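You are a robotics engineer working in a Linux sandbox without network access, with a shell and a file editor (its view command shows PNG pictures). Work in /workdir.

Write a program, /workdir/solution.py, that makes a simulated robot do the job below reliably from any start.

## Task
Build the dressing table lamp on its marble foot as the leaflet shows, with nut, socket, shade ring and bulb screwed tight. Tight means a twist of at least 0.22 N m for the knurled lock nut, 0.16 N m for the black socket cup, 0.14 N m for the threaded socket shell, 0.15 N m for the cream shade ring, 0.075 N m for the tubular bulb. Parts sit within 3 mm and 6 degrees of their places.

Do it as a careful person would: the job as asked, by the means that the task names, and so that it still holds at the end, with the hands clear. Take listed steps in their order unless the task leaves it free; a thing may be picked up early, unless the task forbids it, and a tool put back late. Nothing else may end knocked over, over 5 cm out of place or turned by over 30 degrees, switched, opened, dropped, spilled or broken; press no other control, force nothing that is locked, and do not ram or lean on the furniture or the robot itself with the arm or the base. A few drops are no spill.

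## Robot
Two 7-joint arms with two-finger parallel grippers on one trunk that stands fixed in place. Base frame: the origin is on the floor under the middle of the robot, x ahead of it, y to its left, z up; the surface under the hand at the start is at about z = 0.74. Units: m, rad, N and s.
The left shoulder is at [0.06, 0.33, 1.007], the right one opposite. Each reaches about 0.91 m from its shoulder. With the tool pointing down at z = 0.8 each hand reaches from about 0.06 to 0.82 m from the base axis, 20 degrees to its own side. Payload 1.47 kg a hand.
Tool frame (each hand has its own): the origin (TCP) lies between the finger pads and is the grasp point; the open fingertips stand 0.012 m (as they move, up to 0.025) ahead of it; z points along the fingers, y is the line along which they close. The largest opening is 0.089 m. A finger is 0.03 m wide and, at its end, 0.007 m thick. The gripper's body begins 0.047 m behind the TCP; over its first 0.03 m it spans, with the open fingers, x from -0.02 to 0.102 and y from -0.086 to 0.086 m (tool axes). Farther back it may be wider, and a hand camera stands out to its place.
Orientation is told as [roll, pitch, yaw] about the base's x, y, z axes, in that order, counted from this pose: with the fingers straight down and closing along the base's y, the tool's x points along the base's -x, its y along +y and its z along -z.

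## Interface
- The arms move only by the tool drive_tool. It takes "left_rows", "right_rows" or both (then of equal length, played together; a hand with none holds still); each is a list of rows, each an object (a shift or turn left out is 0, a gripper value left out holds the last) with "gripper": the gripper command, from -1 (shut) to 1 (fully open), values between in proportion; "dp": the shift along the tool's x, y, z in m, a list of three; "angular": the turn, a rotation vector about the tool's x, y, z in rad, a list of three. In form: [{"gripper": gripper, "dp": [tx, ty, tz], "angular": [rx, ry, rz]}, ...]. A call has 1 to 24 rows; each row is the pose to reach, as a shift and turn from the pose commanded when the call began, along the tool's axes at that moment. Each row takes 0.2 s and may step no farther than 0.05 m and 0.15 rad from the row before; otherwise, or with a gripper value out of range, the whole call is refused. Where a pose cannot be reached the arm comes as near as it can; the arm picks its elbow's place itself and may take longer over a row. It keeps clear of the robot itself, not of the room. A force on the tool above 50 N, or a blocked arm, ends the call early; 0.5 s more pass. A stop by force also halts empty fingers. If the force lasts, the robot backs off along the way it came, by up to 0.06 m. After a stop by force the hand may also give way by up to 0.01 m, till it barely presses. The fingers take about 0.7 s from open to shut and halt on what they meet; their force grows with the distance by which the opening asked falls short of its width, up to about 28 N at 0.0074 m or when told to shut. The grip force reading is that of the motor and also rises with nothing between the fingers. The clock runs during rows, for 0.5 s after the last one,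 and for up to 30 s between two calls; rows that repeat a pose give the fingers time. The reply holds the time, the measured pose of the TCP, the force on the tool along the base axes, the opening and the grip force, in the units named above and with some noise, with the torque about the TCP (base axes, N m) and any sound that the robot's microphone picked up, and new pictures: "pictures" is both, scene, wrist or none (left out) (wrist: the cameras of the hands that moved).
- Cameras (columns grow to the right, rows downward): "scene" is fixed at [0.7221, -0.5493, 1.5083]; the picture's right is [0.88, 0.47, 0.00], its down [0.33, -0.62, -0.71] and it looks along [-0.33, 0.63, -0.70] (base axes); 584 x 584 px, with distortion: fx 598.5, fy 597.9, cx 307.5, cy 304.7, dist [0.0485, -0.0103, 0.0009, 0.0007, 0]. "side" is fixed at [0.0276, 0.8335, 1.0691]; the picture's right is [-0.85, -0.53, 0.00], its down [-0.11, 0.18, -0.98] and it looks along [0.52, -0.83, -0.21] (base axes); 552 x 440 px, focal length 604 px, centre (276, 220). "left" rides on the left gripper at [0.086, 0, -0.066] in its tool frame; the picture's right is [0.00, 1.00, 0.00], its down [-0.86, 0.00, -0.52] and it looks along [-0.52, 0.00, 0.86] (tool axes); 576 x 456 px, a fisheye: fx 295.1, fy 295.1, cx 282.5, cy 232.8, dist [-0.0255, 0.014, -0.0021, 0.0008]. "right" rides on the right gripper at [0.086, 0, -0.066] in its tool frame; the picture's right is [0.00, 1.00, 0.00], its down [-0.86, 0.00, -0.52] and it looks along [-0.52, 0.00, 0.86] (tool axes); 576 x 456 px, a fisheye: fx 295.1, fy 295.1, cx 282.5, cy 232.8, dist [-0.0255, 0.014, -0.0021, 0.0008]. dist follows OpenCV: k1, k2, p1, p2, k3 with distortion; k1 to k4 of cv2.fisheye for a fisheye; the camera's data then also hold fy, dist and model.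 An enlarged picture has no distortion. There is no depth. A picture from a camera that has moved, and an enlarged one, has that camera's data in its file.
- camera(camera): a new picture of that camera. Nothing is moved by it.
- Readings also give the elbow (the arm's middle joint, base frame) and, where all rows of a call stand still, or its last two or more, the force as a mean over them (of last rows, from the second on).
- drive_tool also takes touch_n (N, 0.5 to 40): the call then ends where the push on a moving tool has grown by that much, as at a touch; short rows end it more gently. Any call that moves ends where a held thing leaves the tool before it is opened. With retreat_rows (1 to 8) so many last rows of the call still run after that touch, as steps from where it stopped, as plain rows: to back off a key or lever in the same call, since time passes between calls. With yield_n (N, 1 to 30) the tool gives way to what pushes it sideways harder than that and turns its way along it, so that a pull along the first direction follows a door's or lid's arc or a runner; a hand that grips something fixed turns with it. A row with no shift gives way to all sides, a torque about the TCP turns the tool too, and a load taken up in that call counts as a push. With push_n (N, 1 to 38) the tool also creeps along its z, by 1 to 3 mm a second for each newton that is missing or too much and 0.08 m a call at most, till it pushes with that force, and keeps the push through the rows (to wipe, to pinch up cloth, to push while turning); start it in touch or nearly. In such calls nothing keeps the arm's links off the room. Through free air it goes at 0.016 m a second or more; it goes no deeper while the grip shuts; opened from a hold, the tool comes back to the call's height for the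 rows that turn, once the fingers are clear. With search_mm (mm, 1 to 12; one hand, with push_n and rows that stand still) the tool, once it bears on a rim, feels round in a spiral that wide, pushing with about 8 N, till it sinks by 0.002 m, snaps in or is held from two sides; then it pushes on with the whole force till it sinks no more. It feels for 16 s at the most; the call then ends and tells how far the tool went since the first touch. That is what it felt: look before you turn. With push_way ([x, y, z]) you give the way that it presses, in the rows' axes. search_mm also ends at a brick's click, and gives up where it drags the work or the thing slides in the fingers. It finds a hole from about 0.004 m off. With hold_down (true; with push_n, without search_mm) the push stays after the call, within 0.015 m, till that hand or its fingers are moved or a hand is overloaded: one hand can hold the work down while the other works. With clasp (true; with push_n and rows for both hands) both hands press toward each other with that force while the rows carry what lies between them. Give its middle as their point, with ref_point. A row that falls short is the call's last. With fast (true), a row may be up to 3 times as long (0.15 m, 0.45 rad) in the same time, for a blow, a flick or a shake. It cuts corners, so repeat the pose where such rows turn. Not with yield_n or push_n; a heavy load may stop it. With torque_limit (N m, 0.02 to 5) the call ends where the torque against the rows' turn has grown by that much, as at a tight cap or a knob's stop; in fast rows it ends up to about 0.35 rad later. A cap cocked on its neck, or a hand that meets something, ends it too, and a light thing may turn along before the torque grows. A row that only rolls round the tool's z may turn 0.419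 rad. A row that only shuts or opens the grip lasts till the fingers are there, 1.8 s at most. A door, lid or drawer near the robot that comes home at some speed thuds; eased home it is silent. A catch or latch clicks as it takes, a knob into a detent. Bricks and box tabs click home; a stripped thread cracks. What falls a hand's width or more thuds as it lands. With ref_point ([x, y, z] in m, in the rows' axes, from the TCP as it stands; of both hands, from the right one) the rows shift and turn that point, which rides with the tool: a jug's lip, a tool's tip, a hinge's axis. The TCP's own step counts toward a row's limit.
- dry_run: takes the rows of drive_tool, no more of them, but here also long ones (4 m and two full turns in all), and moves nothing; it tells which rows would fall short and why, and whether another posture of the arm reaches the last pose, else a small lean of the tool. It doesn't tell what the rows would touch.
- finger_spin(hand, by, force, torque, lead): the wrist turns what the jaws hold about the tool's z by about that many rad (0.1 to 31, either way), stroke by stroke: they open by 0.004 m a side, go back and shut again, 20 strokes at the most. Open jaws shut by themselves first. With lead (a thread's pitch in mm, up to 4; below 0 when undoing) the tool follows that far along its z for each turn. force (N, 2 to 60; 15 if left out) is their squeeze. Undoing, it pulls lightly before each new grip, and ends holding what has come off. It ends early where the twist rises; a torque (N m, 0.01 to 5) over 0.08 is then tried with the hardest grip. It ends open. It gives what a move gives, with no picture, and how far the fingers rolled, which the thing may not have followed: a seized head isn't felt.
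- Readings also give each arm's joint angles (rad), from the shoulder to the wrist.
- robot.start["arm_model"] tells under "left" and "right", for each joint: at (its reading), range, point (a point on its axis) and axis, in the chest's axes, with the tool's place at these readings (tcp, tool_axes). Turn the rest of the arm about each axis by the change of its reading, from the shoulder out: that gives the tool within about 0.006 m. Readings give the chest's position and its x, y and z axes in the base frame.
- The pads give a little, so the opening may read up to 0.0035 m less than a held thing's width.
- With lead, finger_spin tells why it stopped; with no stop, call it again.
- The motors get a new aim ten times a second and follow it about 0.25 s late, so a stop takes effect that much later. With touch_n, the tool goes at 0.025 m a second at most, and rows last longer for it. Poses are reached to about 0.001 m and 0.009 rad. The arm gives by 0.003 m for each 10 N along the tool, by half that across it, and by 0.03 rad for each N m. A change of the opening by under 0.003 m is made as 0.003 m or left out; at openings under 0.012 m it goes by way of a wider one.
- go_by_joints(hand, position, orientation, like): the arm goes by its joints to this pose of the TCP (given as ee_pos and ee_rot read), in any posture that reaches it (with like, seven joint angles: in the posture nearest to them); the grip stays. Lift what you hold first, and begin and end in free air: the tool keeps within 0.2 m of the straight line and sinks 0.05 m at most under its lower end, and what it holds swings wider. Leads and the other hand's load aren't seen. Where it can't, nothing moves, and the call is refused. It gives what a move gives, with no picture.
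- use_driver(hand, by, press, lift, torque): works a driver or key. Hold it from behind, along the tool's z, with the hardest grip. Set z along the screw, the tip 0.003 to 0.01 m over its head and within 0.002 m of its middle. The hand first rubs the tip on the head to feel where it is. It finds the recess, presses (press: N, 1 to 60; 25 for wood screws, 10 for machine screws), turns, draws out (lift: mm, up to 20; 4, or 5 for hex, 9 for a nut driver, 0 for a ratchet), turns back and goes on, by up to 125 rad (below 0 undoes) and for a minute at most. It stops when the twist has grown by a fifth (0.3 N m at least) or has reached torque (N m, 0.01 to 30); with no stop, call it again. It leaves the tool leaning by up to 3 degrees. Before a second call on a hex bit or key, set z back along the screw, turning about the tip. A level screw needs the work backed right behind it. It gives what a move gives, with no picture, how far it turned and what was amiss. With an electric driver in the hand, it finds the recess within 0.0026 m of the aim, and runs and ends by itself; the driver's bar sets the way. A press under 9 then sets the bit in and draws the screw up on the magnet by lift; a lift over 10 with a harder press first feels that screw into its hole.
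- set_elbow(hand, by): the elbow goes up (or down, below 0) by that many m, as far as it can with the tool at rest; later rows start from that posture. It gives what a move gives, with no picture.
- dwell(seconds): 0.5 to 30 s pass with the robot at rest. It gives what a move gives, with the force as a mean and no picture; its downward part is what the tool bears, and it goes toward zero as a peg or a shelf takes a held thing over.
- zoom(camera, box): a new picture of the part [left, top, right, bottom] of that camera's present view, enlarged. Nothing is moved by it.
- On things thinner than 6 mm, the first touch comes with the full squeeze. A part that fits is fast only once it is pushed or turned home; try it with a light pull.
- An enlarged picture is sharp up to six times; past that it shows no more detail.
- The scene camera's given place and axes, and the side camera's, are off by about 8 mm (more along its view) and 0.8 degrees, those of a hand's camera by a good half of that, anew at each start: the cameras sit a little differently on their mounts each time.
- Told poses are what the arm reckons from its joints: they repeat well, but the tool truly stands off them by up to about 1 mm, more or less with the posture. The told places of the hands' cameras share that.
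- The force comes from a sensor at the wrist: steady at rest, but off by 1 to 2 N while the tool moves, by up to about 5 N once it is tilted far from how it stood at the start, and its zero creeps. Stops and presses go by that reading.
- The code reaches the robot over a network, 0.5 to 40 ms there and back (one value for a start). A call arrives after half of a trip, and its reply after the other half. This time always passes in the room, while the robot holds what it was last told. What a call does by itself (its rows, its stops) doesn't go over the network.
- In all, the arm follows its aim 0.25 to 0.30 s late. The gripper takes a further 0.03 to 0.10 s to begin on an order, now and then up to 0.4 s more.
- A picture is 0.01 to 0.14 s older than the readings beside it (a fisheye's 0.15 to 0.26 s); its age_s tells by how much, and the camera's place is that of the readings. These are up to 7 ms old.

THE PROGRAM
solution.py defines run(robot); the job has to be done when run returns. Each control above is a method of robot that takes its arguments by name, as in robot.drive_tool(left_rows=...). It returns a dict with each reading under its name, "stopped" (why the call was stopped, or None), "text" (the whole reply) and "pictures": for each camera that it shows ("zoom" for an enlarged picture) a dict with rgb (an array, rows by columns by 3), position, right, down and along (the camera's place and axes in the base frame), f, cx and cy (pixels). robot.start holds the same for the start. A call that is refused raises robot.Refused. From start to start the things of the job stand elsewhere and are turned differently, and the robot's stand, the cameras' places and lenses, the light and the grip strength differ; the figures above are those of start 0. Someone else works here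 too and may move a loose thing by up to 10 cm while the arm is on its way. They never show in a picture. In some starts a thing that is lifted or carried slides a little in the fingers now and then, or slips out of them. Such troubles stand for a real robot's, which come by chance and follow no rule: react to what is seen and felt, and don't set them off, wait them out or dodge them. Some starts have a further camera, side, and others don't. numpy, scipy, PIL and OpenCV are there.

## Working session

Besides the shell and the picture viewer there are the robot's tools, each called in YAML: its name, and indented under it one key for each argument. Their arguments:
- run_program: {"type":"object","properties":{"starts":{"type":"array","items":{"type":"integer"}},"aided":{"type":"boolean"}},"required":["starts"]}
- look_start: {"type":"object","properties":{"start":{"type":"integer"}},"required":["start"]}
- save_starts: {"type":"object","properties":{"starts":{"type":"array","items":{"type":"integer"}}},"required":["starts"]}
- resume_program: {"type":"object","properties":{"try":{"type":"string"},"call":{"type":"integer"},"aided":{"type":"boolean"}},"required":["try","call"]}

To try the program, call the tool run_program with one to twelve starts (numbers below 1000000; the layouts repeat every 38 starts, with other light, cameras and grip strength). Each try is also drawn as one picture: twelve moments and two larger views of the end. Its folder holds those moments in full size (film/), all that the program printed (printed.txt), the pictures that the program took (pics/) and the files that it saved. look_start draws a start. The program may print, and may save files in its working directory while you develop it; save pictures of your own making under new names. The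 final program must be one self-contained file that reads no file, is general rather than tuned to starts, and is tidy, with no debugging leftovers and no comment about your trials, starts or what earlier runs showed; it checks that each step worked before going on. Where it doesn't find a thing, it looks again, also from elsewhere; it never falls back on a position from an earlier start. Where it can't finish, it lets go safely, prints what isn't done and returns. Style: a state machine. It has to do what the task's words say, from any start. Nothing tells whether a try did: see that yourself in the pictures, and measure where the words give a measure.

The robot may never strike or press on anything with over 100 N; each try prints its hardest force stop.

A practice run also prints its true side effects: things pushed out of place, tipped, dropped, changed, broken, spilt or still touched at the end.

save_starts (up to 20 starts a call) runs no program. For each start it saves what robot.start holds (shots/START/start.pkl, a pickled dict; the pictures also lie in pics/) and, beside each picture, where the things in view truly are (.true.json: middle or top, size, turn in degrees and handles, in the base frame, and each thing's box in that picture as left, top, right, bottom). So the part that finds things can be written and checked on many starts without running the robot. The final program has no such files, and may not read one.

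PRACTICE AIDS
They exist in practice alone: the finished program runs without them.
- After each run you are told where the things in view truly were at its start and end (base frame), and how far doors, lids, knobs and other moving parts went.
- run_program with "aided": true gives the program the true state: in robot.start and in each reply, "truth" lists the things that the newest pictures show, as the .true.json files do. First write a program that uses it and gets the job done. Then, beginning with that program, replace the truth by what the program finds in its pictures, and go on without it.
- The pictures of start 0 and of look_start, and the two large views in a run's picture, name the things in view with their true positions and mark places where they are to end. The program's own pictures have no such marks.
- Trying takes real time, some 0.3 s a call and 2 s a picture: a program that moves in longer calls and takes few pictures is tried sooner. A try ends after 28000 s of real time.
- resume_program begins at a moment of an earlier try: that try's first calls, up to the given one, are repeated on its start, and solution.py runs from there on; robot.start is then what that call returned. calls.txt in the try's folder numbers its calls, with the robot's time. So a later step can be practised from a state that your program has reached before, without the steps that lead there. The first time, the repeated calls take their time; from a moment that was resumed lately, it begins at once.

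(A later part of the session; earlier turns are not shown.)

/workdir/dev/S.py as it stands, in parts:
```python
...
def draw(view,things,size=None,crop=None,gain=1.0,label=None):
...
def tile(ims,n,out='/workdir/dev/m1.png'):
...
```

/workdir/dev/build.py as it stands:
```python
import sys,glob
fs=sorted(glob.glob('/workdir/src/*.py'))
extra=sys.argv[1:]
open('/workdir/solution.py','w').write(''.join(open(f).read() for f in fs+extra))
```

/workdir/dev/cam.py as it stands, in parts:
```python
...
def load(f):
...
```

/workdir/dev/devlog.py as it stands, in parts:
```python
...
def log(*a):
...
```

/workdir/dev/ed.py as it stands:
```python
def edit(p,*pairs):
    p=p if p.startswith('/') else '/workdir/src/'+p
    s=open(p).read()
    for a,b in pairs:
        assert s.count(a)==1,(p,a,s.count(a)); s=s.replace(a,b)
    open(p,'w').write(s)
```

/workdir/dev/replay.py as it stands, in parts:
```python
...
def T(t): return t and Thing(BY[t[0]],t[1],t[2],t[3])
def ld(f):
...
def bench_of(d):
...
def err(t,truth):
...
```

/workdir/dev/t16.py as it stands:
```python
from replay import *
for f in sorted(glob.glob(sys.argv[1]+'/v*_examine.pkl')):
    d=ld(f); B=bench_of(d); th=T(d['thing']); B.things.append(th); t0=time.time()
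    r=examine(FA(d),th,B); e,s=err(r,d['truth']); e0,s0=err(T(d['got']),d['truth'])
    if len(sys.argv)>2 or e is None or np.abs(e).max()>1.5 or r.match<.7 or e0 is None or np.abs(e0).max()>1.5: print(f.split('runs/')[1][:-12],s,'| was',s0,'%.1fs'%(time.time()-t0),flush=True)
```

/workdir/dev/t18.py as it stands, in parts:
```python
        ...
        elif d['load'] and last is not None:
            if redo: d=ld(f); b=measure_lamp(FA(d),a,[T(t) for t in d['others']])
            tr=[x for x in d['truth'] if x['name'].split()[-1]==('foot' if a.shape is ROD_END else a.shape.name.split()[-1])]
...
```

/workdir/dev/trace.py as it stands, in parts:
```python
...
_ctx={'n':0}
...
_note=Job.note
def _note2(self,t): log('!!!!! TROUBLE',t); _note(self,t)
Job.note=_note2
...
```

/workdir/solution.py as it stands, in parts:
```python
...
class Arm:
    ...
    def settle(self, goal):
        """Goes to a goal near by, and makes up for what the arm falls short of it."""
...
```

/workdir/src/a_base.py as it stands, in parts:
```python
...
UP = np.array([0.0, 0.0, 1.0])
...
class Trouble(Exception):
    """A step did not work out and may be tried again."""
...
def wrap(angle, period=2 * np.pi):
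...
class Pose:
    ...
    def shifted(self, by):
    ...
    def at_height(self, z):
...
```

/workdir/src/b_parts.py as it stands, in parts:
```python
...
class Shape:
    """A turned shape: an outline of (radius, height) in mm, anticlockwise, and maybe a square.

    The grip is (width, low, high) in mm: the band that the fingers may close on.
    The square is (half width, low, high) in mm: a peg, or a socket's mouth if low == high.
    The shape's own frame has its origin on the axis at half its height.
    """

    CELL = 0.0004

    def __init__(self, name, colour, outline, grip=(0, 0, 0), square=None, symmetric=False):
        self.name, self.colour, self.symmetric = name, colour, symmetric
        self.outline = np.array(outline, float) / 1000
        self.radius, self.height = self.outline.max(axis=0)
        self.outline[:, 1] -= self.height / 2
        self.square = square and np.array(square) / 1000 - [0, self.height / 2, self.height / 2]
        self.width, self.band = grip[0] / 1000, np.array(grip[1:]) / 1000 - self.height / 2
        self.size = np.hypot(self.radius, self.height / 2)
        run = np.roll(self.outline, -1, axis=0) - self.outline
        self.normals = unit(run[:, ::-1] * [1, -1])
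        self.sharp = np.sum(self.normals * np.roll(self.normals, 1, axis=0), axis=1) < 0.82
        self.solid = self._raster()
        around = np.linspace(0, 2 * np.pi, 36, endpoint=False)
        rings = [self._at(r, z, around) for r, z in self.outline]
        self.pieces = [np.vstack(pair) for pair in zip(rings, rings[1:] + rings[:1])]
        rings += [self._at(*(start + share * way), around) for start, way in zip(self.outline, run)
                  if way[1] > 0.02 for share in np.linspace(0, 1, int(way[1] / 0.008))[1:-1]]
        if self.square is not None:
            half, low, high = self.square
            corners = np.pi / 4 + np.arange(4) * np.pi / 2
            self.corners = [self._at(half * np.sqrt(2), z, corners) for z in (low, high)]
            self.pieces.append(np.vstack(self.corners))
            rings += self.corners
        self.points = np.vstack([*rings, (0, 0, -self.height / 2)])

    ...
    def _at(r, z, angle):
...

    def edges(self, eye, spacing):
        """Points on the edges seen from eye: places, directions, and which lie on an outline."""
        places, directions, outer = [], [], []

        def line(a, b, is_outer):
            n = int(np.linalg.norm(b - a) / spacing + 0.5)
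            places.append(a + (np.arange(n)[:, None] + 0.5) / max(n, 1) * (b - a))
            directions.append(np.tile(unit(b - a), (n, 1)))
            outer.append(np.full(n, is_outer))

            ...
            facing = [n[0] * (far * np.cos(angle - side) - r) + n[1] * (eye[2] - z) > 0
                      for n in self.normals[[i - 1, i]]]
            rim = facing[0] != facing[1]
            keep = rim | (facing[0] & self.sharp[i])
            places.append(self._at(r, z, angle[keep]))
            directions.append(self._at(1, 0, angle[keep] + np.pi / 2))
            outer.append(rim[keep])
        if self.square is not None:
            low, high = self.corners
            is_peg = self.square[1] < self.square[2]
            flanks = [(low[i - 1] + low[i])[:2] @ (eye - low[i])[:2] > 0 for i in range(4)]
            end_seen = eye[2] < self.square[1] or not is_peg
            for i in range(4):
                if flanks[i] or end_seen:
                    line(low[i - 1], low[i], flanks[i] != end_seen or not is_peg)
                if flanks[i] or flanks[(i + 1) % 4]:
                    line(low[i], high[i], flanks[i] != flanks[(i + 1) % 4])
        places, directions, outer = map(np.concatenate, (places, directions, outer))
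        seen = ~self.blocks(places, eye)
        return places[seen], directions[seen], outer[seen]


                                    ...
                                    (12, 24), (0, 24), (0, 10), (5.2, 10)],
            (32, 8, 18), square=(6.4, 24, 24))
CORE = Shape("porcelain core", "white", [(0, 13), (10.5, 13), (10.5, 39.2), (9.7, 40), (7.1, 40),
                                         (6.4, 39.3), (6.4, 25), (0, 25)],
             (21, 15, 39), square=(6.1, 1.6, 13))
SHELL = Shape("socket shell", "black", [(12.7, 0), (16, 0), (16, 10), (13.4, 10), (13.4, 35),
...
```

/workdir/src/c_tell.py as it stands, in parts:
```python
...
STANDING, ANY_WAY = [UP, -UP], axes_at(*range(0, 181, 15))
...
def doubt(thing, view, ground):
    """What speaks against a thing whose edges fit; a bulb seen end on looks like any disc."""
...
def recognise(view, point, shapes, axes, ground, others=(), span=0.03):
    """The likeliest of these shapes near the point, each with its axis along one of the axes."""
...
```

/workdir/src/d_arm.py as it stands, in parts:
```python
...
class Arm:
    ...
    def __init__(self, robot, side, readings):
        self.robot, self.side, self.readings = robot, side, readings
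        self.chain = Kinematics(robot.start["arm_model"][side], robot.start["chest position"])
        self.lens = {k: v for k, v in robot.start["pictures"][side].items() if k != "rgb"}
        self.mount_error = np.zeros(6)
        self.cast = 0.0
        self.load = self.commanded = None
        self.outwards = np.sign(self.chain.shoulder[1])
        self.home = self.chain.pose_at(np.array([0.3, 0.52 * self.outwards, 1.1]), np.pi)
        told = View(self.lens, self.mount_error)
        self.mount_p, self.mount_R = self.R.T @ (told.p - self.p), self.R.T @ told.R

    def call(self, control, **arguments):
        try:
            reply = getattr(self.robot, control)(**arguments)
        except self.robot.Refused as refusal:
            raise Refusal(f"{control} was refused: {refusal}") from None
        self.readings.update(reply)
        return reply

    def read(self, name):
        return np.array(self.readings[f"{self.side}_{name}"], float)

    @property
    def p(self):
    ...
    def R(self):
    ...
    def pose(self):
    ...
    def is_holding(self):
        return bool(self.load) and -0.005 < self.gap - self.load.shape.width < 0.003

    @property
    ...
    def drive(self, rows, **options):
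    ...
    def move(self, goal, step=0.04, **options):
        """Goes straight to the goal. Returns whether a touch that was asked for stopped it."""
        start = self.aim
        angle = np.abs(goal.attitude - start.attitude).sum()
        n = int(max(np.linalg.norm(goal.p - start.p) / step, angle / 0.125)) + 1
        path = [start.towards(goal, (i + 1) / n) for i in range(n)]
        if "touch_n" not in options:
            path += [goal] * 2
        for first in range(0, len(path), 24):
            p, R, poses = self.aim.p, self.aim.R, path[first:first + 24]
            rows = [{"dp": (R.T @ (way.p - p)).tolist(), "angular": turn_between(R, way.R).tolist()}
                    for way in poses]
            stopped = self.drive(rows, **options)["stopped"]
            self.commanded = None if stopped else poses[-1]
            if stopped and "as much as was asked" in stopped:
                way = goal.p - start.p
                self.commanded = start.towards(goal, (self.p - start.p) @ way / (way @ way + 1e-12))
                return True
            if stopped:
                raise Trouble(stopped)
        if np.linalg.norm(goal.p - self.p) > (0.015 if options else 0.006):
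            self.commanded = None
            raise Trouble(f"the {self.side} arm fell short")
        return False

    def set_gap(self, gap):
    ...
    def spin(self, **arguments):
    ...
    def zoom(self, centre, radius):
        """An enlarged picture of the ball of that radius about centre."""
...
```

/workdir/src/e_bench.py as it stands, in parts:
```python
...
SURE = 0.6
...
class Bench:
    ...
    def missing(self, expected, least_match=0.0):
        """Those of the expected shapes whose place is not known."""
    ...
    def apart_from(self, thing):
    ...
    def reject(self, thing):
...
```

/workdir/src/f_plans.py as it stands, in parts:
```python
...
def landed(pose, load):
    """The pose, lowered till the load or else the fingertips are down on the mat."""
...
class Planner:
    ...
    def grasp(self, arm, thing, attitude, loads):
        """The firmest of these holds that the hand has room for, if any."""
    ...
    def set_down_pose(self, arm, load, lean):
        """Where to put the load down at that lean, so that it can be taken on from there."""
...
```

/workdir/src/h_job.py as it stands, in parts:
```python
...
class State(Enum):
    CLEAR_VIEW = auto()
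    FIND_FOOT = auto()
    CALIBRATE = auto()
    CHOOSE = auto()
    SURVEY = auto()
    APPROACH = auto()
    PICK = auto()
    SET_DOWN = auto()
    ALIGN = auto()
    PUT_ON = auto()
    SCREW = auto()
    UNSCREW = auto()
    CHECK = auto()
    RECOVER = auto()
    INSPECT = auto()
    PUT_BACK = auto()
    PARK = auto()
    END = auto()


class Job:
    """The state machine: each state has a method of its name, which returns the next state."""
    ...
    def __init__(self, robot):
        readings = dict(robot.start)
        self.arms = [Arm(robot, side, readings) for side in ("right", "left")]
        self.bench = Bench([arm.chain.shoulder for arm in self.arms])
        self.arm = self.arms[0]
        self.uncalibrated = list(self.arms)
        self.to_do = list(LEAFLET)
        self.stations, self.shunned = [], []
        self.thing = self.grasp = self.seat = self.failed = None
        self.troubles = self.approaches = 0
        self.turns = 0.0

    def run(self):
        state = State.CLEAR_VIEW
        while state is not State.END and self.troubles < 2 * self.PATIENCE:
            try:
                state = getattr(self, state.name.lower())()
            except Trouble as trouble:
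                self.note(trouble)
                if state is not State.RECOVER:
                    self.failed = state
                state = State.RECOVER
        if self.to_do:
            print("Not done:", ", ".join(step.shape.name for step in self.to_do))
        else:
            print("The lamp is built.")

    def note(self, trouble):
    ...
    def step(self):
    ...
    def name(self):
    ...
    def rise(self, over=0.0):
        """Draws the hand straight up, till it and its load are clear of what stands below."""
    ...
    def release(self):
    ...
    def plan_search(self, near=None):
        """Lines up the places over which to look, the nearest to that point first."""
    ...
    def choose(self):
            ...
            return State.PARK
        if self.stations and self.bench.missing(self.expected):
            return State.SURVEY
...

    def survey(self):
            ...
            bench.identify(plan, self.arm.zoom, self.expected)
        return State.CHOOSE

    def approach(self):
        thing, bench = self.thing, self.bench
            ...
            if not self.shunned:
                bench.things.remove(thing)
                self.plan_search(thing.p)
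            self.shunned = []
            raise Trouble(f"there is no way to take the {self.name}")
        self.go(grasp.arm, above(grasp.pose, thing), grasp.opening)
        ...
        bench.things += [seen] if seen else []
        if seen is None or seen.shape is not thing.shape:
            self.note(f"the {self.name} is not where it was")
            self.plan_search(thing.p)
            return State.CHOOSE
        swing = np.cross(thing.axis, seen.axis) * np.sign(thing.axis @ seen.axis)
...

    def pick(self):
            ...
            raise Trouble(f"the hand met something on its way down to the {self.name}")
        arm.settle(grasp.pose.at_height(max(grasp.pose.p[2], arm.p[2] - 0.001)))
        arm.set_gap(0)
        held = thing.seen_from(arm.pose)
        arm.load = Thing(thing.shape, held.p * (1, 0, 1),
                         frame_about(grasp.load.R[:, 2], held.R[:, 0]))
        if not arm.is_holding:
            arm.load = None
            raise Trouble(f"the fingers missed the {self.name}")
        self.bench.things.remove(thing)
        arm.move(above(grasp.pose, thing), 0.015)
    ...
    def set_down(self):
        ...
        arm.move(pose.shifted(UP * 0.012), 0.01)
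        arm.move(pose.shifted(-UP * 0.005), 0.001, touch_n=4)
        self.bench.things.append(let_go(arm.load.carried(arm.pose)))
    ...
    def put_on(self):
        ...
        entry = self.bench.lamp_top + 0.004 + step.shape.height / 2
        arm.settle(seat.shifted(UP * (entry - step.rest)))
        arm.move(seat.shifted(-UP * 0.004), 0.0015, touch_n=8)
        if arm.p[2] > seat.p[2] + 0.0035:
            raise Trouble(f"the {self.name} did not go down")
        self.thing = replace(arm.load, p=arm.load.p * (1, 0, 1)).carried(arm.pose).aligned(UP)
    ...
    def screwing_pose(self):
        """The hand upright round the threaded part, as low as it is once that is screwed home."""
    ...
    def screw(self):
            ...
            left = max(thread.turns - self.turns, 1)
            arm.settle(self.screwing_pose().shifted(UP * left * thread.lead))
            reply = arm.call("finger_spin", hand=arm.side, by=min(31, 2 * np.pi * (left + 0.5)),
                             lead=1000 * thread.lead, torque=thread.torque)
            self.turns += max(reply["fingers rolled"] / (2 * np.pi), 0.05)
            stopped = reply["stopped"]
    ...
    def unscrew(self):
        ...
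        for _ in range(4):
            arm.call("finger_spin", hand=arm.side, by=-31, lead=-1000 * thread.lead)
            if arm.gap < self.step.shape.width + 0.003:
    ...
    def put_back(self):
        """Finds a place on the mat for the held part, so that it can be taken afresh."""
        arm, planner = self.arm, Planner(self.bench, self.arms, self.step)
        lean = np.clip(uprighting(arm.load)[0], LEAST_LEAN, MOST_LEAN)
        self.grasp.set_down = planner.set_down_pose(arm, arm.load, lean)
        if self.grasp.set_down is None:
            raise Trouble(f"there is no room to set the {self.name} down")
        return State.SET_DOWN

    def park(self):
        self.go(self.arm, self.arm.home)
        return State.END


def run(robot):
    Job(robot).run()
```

```bash
cd /workdir/dev; python3 - <<'EOF'
from ed import edit
edit('d_arm.py',
('''        self.readings.update(reply)
        return reply
''','''        self.readings.update(reply)
        if reply.get("stopped"):
            self.commanded = None
        if self.load and not self.is_holding:
            raise Trouble(f"the {self.load.shape.name} has slipped out of the fingers")
        return reply
'''),
('''        return bool(self.load) and -0.005 < self.gap - self.load.shape.width < 0.003
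''','''        return bool(self.load) and self.gap > 0.004
'''),
('''            stopped = self.drive(rows, **options)["stopped"]
            self.commanded = None if stopped else poses[-1]
''','''            self.commanded = None
            stopped = self.drive(rows, **options)["stopped"]
'''),
('''                raise Trouble(stopped)
        if np.linalg.norm(goal.p - self.p) > (0.015''','''                raise Trouble(stopped)
            self.commanded = poses[-1]
        if np.linalg.norm(goal.p - self.p) > (0.015'''))
edit('h_job.py',
('''    PARK = auto()
''','''    PARK = auto()
    GIVE_UP = auto()
'''),
('''        while state is not State.END and self.troubles < 2 * self.PATIENCE:
            try:
                state = getattr(self, state.name.lower())()
            except Trouble as trouble:
                self.note(trouble)
                if state is not State.RECOVER:
                    self.failed = state
                state = State.RECOVER
''','''        while state is not State.END:
            if self.troubles > 2 * self.PATIENCE:
                state = State.GIVE_UP
            try:
                state = getattr(self, state.name.lower())()
            except (Trouble, ValueError, IndexError, cv2.error) as trouble:
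                self.note(trouble)
                if state is not State.RECOVER:
                    self.failed = state
                state = State.END if state is State.GIVE_UP else State.RECOVER
'''),
('if self.stations and self.bench.missing(self.expected):','if self.stations and self.bench.missing(self.expected, SURE):'),
('''                bench.things.remove(thing)
                self.plan_search(thing.p)
            self.shunned = []''','''                bench.reject(thing)
                self.plan_search(thing.p)
            self.shunned = []'''),
('''        bench.things.remove(thing)
        bench.things += [seen] if seen else []
        if seen is None or seen.shape is not thing.shape:
''','''        if seen is None or seen.shape is not thing.shape:
            bench.reject(thing)
            bench.things += [seen] if seen else []
'''),
('''            return State.CHOOSE
        swing = np.cross''','''            return State.CHOOSE
        bench.things = [other for other in bench.apart_from(seen) if other is not thing] + [seen]
        swing = np.cross'''),
('''        arm.settle(grasp.pose.at_height(max(grasp.pose.p[2], arm.p[2] - 0.001)))
        arm.set_gap(0)
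        held''','''        arm.set_gap(0)
        if not -0.005 < arm.gap - thing.shape.width < 0.003:
            raise Trouble(f"the fingers missed the {self.name}")
        held'''),
('''        if not arm.is_holding:
            arm.load = None
            raise Trouble(f"the fingers missed the {self.name}")
''',''),
('arm.move(pose.shifted(-UP * 0.005), 0.001, touch_n=4)','arm.move(pose.shifted(-UP * 0.014), 0.0015, touch_n=4)'),
('''        arm.settle(seat.shifted(UP * (entry - step.rest)))
        arm.move(seat.shifted(-UP * 0.004), 0.0015, touch_n=8)
        if arm.p[2] > seat.p[2] + 0.0035:
''','''        arm.move(seat.shifted(UP * (entry - step.rest)), 0.02)
        touches, beyond = 0, 0.002
        while arm.p[2] > seat.p[2] + 0.0012 and touches < 2 and beyond < 0.007:
            touches += arm.move(seat.shifted(-UP * beyond), 0.0015, touch_n=8)
            beyond += 0.002
        if arm.p[2] > seat.p[2] + 0.0033:
'''),
('''            arm.settle(self.screwing_pose().shifted(UP * left * thread.lead))
            reply = arm.call("finger_spin", hand=arm.side, by=min(31, 2 * np.pi * (left + 0.5)),
                             lead=1000 * thread.lead, torque=thread.torque)
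''','''            arm.move(self.screwing_pose().shifted(UP * left * thread.lead), 0.02)
            reply = arm.spin(by=min(31, 2 * np.pi * (left + 0.5)), lead=1000 * thread.lead,
                             torque=thread.torque)
'''),
('arm.call("finger_spin", hand=arm.side, by=-31, lead=-1000 * thread.lead)','arm.spin(by=-31, lead=-1000 * thread.lead)'),
('''        self.shunned = []
        return State.CHOOSE

    def recover''','''        self.shunned, self.bench.rejected = [], []
        return State.CHOOSE

    def recover'''),
('''        self.grasp.set_down = planner.set_down_pose(arm, arm.load, lean)
        if self.grasp.set_down is None:
            raise Trouble(f"there is no room to set the {self.name} down")
''','''        self.grasp.set_down = planner.set_down_pose(arm, arm.load, lean) or self.grasp.pose
'''),
('''        """Finds a place on the mat for the held part, so that it can be taken afresh."""''',
'''        """Finds a place for the held part, else the one it came from, to take it afresh."""'''),
('''        return State.END


def run''','''        return State.END

    def give_up(self):
        """Lowers what the hand still holds till it rests on something, and lets go of it."""
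        arm = self.arm
        if arm.is_holding:
            arm.move(landed(arm.pose, arm.load).shifted(-UP * 0.014), 0.004, touch_n=4)
        self.release()
        self.rise()
        return State.END


def run'''))
edit('../dev/trace.py',
("def _note2(self,t): log('!!!!! TROUBLE',t); _note(self,t)","def _note2(self,t): log('!!!!! TROUBLE',t,*([traceback.format_exc()] if not isinstance(t,(str,Trouble)) else [])); _note(self,t)"))
EOF
cat > twist.py <<'EOF'


# ---- dev only: probe the twist after screwing
_screw=Job.screw
def _screw2(self):
    st=_screw(self)
    if st is not State.CHECK: return st
    arm=self.arm; nm=self.name.split()[-1]; R=_ctx['robot']
    def yaws():
        r=R._r.zoom(camera=arm.side,box=[200,200,360,400]); return {x['name'].split()[-1]:x['yaw'] for x in r['truth'] if x['name'].split()[-1] in('nut','cup','shell','ring','bulb','foot') and np.linalg.norm((np.array(x['centre'])-arm.p)[:2])<0.02}
    def tq(): return float(arm.read('ft_torque')[2])
    arm.drive([{}]*3); t0=tq(); y0=yaws(); arm.set_gap(0); out=[]
    for i in range(14):
        r=arm.drive([{'angular':[0,0,0.02]}]*3); y=yaws(); out.append('%.2f:%s'%(tq()-t0,','.join('%s%d'%(k[:2],-wrap(y[k]-y0[k],360)) for k in y if k in y0 and y[k]!=y0[k])))
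        if abs(tq()-t0)>1.45*self.step.thread.torque: break
    log('TWIST',nm,self.step.thread.torque,*out); arm.set_gap(self.grasp.opening); arm.commanded=None
    return st
Job.screw=_screw2
EOF
export OMP_NUM_THREADS=1; python3 t18.py '017*' redo | cut -c1-14,95-; python3 t16.py '../runs/017*'
```

```text
brass plinth  0.3 | tilted 2 m 0.84 | onto -3.9  0.0 rel  4.1 -0.2 sd  0.6  0.5 m 0.63
teal ball     0.3 | tilted 1 m 0.81 | onto -3.5 -0.2 rel  3.9  0.1 sd  0.3  0.4 m 0.71
brass spacer  0.3 | tilted 1 m 0.89 | onto -3.2 -0.2 rel  3.8  0.2 sd  0.7  0.3 m 0.74
walnut drum   0.4 | tilted 1 m 0.78 | onto -2.5 -0.1 rel  2.4 -0.1 sd  0.5  0.5 m 0.83
pink bead     0.3 | tilted 0 m 0.84 | onto -2.7 -0.2 rel  2.9 -0.0 sd  0.3  0.6 m 0.82
lock nut      0.2 | tilted 0 m 0.85 | onto -2.7  0.1 rel  2.7 -0.0 sd  0.2  0.3 m 0.81
socket cup    0.5 | tilted 1 m 0.70 | onto -3.2 -0.0 rel  3.0 -0.1 sd  0.6  0.2 m 0.80
porcelain core0.3 | tilted 3 m 0.79 | onto -0.2  0.4 rel  0.0  0.0 sd  0.4  0.5 m 0.83
socket shell  0.4 | tilted 0 m 0.66 | onto  0.6  0.5 rel -0.0  0.1 sd  0.6  0.2 m 0.84
gallery dish  0.6 | tilted 1 m 0.80 | onto  0.2  0.1 rel  0.7 -0.2 sd  0.3  0.2 m 0.78
shade ring    0.5 | tilted 0 m 0.79 | onto  0.1  0.1 rel  0.6 -0.2 sd  0.3  0.3 m 0.73
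bulb          0.2 | tilted 0 m 0.77 | onto -0.0  0.5 rel  0.2 -0.2 sd  0.4  0.5 m 0.82
glass chimney 0.4 | tilted 1 m 0.82 | onto  0.2 -0.1 rel  0.0 -0.1 sd  0.4  0.5 m 0.90
brass crown   0.3 | tilted 0 m 0.84 | onto -0.3 -0.6 rel  0.4  0.1 sd  0.3  0.4 m 0.83
017_start0/v147 spacer m=0.84 err [-1.8, -0.4, -0.1] tilt 36/36 | was spacer m=0.84 err [-1.8, -0.4, -0.1] tilt 36/36 0.8s
017_start0/v223  | was  0.4s
017_start0/v261 spacer m=0.94 err [-0.1, 0.7, 0.0] tilt 0/0 | was  0.4s
017_start0/v302 spacer m=0.85 err [-1.9, -0.6, 0.0] tilt 0/0 | was spacer m=0.85 err [-1.9, -0.6, 0.0] tilt 0/0 0.5s
017_start0/v422 core m=0.70 err [-0.5, -0.2, -0.4] tilt 90/90 | was  0.7s
017_start0/v438 core m=0.57 err [0.4, 0.9, 1.6] tilt 95/90 | was core m=0.79 err [0.1, 0.9, -0.5] tilt 90/90 0.8s
017_start0/v527 dish m=0.82 err [-0.5, -1.5, -0.2] tilt 0/0 | was dish m=0.82 err [-0.5, -1.4, -0.1] tilt 0/0 0.9s
017_start0/v593 bulb m=0.65 err [-1.1, -0.2, -0.0] tilt 0/0 | was bulb m=0.55 err [-1.1, -0.2, -0.0] tilt 0/0 0.5s
017_start1/v091 plinth m=0.83 err [-1.5, -0.3, -0.0] tilt 0/0 | was plinth m=0.83 err [-1.5, -0.3, -0.0] tilt 0/0 0.6s
017_start1/v217 spacer m=0.85 err [-1.6, 0.5, 0.1] tilt 0/0 | was spacer m=0.85 err [-1.6, 0.5, 0.1] tilt 0/0 0.6s
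017_start1/v306 cup m=0.67 err [1.1, 0.4, -0.1] tilt 180/180 | was cup m=0.67 err [1.1, 0.4, -0.1] tilt 180/180 1.2s
017_start1/v348 cup m=0.66 err [1.1, 0.5, -0.1] tilt 0/0 | was cup m=0.66 err [1.1, 0.5, -0.1] tilt 0/0 0.9s
017_start18/v117  | was  0.8s
017_start18/v464 dish m=0.65 err [0.2, -2.5, 0.1] tilt 0/0 | was dish m=0.66 err [0.3, -2.4, 0.1] tilt 0/0 0.9s
017_start18/v522 bulb m=0.71 err [-0.0, 1.4, -0.0] tilt 0/0 | was  0.7s
017_start18/v539 bulb m=0.67 err [0.1, 1.7, -0.0] tilt 0/0 | was bulb m=0.45 err [0.1, 1.7, -0.0] tilt 0/0 0.8s
017_start22/v088  | was  0.4s
017_start22/v102 plinth m=0.82 err [0.8, 1.8, 0.0] tilt 0/0 | was plinth m=0.82 err [0.8, 1.8, 0.0] tilt 0/0 0.4s
017_start22/v506 ring m=0.77 err [-0.1, -1.7, 0.1] tilt 23/23 | was ring m=0.75 err [0.1, -1.5, 0.0] tilt 22/23 1.0s
017_start3/v291  | was  0.9s
017_start3/v305 cup m=0.68 err [-0.5, -0.0, -0.0] tilt 0/0 | was cup m=0.68 err [-0.5, -0.0, -0.0] tilt 0/0 1.5s
017_start3/v440 bulb m=0.64 err [-0.3, 0.2, -0.0] tilt 0/0 | was  0.5s
017_start3/v455 bulb m=0.61 err [-0.4, 0.7, -0.0] tilt 0/0 | was bulb m=0.61 err [-0.4, 0.7, 0.0] tilt 0/0 0.5s
017_start5/v147 ball m=0.82 err [-0.3, 1.9, -0.0] tilt 0/0 | was ball m=0.82 err [-0.3, 1.9, -0.0] tilt 0/0 0.5s
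017_start5/v174 spacer m=0.87 err [-0.5, 2.1, 0.0] tilt 0/0 | was spacer m=0.87 err [-0.5, 2.1, 0.0] tilt 0/0 0.5s
017_start5/v217 drum m=0.79 err [0.7, 1.9, -0.1] tilt 0/0 | was drum m=0.79 err [0.7, 1.9, -0.1] tilt 0/0 0.8s
017_start5/v342  | was  1.4s
017_start5/v356 cup m=0.77 err [1.1, 2.0, -0.0] tilt 0/0 | was cup m=0.77 err [1.1, 2.0, -0.0] tilt 0/0 1.0s
017_start5/v409 shell m=0.68 err [0.2, -0.4, -0.0] tilt 0/0 | was shell m=0.63 err [0.4, -0.3, -0.1] tilt 0/0 0.7s
017_start6/v121 ball m=0.77 err [-1.6, -1.6, 0.2] tilt 0/0 | was ball m=0.77 err [-1.6, -1.6, 0.2] tilt 0/0 0.8s
017_start6/v307 cup m=0.64 err [0.3, 0.7, -0.0] tilt 180/180 | was cup m=0.64 err [0.3, 0.7, -0.0] tilt 180/180 1.3s
017_start6/v385 core m=0.82 err [-0.8, -1.4, 0.0] tilt 0/0 | was core m=0.78 err [-1.0, -1.8, -0.1] tilt 0/0 0.9s
017_start6/v457 shell m=0.69 err [0.1, 0.7, -0.0] tilt 0/0 | was shell m=0.63 err [0.2, 0.9, -0.1] tilt 0/0 0.8s
017_start6/v491 dish m=0.83 err [-1.1, -1.5, 0.1] tilt 0/0 | was dish m=0.82 err [-1.0, -1.4, 0.1] tilt 0/0 0.6s
```

```bash
cd /workdir/dev; sed -i 's/            if redo: d=ld(f); b=measure_lamp/            if a.shape is ROD_END: a.p[2]=0.891\n&/' t18.py; export OMP_NUM_THREADS=1; python3 t18.py '017*' redo | cut -c1-14,95- | head -7; python3 - <<'EOF'
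from replay import *
f='../runs/017_start0/v438_examine.pkl'; d=ld(f); B=bench_of(d); a=T(d['thing']); v=d['V']; oth=B.things+B.lamp
r=recognise(v,a.p,[a.shape],ANY_WAY,B.ground,oth,0.015)
for b in r: print(err(b,d['truth'])[1],'doubt %.2f'%doubt(b,v,B.ground),b.R[:,2])
tile([draw(v,[b],size=400,crop=0.03) for b in r[:2]+[T(d['got'])]],3)
EOF
```

```text
brass plinth  0.3 | tilted 2 m 0.84 | onto  0.6  0.0 rel -0.4 -0.2 sd  0.5  0.5 m 0.86
teal ball     0.3 | tilted 1 m 0.81 | onto  0.7 -0.2 rel -0.3  0.1 sd  0.2  0.5 m 0.88
brass spacer  0.3 | tilted 1 m 0.89 | onto  0.3 -0.2 rel  0.3  0.2 sd  0.4  0.3 m 0.87
walnut drum   0.4 | tilted 1 m 0.78 | onto -0.0 -0.1 rel -0.1 -0.1 sd  0.5  0.4 m 0.91
pink bead     0.3 | tilted 0 m 0.84 | onto -0.3 -0.1 rel  0.5 -0.0 sd  0.3  0.6 m 0.89
lock nut      0.2 | tilted 0 m 0.85 | onto -0.2  0.1 rel  0.2  0.0 sd  0.2  0.3 m 0.85
socket cup    0.5 | tilted 1 m 0.70 | onto -0.7 -0.0 rel  0.4 -0.1 sd  0.6  0.3 m 0.82
core m=0.57 err [0.4, 0.9, 1.6] tilt 95/90 doubt 0.14 [-0.9943 -0.0494 -0.0945]
core m=0.39 err [-15.2, 0.7, 11.0] tilt 152/90 doubt 0.01 [ 0.4665 -0.0311 -0.884 ]
core m=0.30 err [-9.9, 0.6, 9.0] tilt 180/90 doubt 0.00 [-0. -0. -1.]
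core m=0.25 err [-9.5, 1.0, 8.3] tilt 123/90 doubt 0.20 [ 0.8374  0.0079 -0.5465]
core m=0.25 err [-9.5, 1.0, 8.3] tilt 123/90 doubt 0.20 [ 0.8375  0.0086 -0.5464]
```

View /workdir/dev/m1.png

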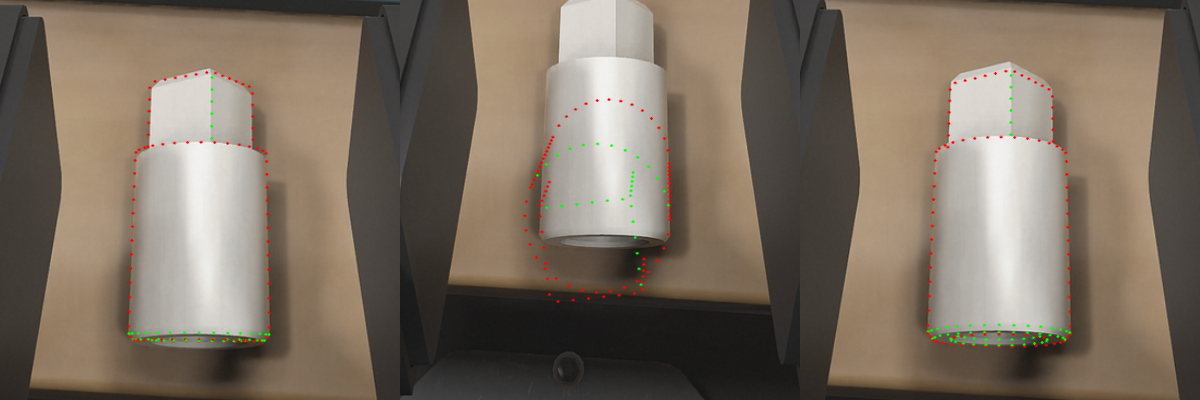

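```bash
cd /workdir/dev; python3 - <<'EOF'
from ed import edit
edit('b_parts.py',
('''    The square is (half width, low, high) in mm: a peg, or a socket's mouth if low == high.
''','''    The square lists (half width, height) in mm, upwards along a peg, or once for a socket's mouth.
'''),
('''        self.square = square and np.array(square) / 1000 - [0, self.height / 2, self.height / 2]
''','''        self.square = square and np.array(square) / 1000 - [0, self.height / 2]
'''),
('''            half, low, high = self.square
            corners = np.pi / 4 + np.arange(4) * np.pi / 2
            self.corners = [self._at(half * np.sqrt(2), z, corners) for z in (low, high)]
''','''            corners = np.pi / 4 + np.arange(4) * np.pi / 2
            self.corners = [self._at(half * np.sqrt(2), z, corners) for half, z in self.square]
'''),
('np.vstack([*rings, (0, 0, -self.height / 2)])','np.vstack(rings)'),
('''            low, high = self.corners
            is_peg = self.square[1] < self.square[2]
            flanks = [(low[i - 1] + low[i])[:2] @ (eye - low[i])[:2] > 0 for i in range(4)]
            end_seen = eye[2] < self.square[1] or not is_peg
            for i in range(4):
                if flanks[i] or end_seen:
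                    line(low[i - 1], low[i], flanks[i] != end_seen or not is_peg)
                if flanks[i] or flanks[(i + 1) % 4]:
                    line(low[i], high[i], flanks[i] != flanks[(i + 1) % 4])
''','''            for a, b, is_outer in self._square_edges(eye):
                line(a, b, is_outer)
'''),
('''    def edges(self, eye, spacing):
        """Points on the edges seen from eye''','''    def _square_edges(self, eye):
        """The ends of the square's edges that face the eye, and whether they are on an outline."""
        first = self.corners[0]
        if len(self.corners) == 1:
            yield from ((first[i - 1], first[i], True) for i in range(4))
        below = [eye[2] < first[0, 2]] * 4
        for low, high in zip(self.corners, self.corners[1:]):
            flanks = [np.cross(low[i] - low[i - 1], high[i] - low[i]) @ (eye - low[i]) > 0
                      for i in range(4)]
            for i in range(4):
                if flanks[i] or below[i]:
                    yield low[i - 1], low[i], flanks[i] != below[i]
                if flanks[i] or flanks[(i + 1) % 4]:
                    yield low[i], high[i], flanks[i] != flanks[(i + 1) % 4]
            below = flanks

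    def edges(self, eye, spacing):
        """Points on the edges seen from eye'''),
('square=(6.4, 24, 24)','square=[(6.4, 24)]'),
('square=(6.1, 1.6, 13)','square=[(4.7, 0), (6.1, 1.5), (6.1, 13)]'))
EOF
export OMP_NUM_THREADS=1; python3 t18.py '017*' redo | grep core;  python3 t16.py '../runs/017*' all | grep 'core\|cup'; cd ..; python3 dev/build.py dev/trace.py dev/twist.py; python3 -c "import ast;ast.parse(open('solution.py').read())"
```

```text
porcelain core n10 meas -0.1  0.2 -0.3 sd  0.6  0.7  0.3 | prior  0.0 -0.2 -0.2 sd  0.7  0.5  0.3 | tilted 3 m 0.79 | onto -0.2  0.4 rel  0.0  0.0 sd  0.4  0.5 m 0.83
017_start0/v390 cup m=0.73 err [0.7, 0.9, 0.1] tilt 0/0 | was cup m=0.73 err [0.7, 0.9, 0.1] tilt 0/0 1.6s
017_start0/v422 core m=0.70 err [-0.5, -0.2, -0.4] tilt 90/90 | was  0.8s
017_start0/v438 core m=0.76 err [0.2, 0.9, 0.6] tilt 91/90 | was core m=0.79 err [0.1, 0.9, -0.5] tilt 90/90 0.9s
017_start0/v457 core m=0.86 err [-0.3, 0.4, 0.0] tilt 0/0 | was core m=0.74 err [-0.1, 0.4, -0.2] tilt 0/0 0.9s
017_start1/v306 cup m=0.67 err [1.1, 0.4, -0.1] tilt 180/180 | was cup m=0.67 err [1.1, 0.4, -0.1] tilt 180/180 1.2s
017_start1/v328 cup m=0.77 err [0.2, -0.3, 0.0] tilt 89/90 | was cup m=0.77 err [0.2, -0.3, 0.0] tilt 89/90 0.9s
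017_start1/v348 cup m=0.66 err [1.1, 0.5, -0.1] tilt 0/0 | was cup m=0.66 err [1.1, 0.5, -0.1] tilt 0/0 0.8s
017_start1/v380 core m=0.75 err [0.6, 0.3, -0.0] tilt 0/0 | was core m=0.67 err [0.9, 0.3, -0.2] tilt 0/0 1.4s
017_start18/v323 cup m=0.73 err [0.8, -1.3, -0.0] tilt 0/0 | was cup m=0.73 err [0.8, -1.3, -0.0] tilt 0/0 0.9s
017_start18/v357 core m=0.77 err [-0.6, 0.9, -0.5] tilt 90/90 | was core m=0.75 err [-0.3, 0.9, -0.3] tilt 87/90 0.8s
017_start18/v376 core m=0.71 err [0.8, -0.7, -0.5] tilt 90/90 | was core m=0.68 err [1.0, -0.5, -0.3] tilt 87/90 1.0s
017_start18/v396 core m=0.84 err [0.1, -1.0, 0.0] tilt 0/0 | was core m=0.80 err [0.4, -1.2, -0.0] tilt 0/0 0.8s
017_start22/v355 cup m=0.74 err [0.9, -0.8, -0.1] tilt 180/180 | was cup m=0.74 err [0.9, -0.8, -0.1] tilt 180/180 0.9s
017_start22/v376 cup m=0.73 err [0.5, 0.6, 0.0] tilt 89/90 | was cup m=0.73 err [0.5, 0.6, 0.0] tilt 89/90 1.0s
017_start22/v396 cup m=0.74 err [0.4, -1.0, 0.0] tilt 0/0 | was cup m=0.74 err [0.4, -1.0, 0.0] tilt 0/0 0.9s
017_start22/v428 core m=0.86 err [0.3, -0.6, 0.0] tilt 0/0 | was core m=0.83 err [0.4, -0.3, -0.1] tilt 0/0 0.9s
017_start3/v305 cup m=0.68 err [-0.5, -0.0, -0.0] tilt 0/0 | was cup m=0.68 err [-0.5, -0.0, -0.0] tilt 0/0 1.4s
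017_start3/v331 core m=0.77 err [-0.8, 0.7, -0.0] tilt 0/0 | was core m=0.69 err [-0.6, 0.3, -0.1] tilt 0/0 0.8s
017_start5/v356 cup m=0.77 err [1.1, 2.0, -0.0] tilt 0/0 | was cup m=0.77 err [1.1, 2.0, -0.0] tilt 0/0 0.9s
017_start5/v385 core m=0.78 err [0.1, 0.0, -0.0] tilt 0/0 | was core m=0.62 err [0.3, 0.0, -0.2] tilt 0/0 1.5s
017_start6/v307 cup m=0.64 err [0.3, 0.7, -0.0] tilt 180/180 | was cup m=0.64 err [0.3, 0.7, -0.0] tilt 180/180 1.2s
017_start6/v330 cup m=0.78 err [-0.2, 0.4, -0.0] tilt 89/90 | was cup m=0.78 err [-0.2, 0.4, -0.0] tilt 89/90 0.9s
017_start6/v334 cup m=0.75 err [-0.2, -0.2, 0.0] tilt 89/90 | was cup m=0.75 err [-0.2, -0.2, 0.0] tilt 89/90 0.9s
017_start6/v353 cup m=0.74 err [-0.0, -1.2, 0.0] tilt 0/0 | was cup m=0.74 err [-0.0, -1.2, 0.0] tilt 0/0 0.9s
017_start6/v385 core m=0.82 err [-0.8, -1.4, 0.0] tilt 0/0 | was core m=0.78 err [-1.0, -1.8, -0.1] tilt 0/0 0.8s
```

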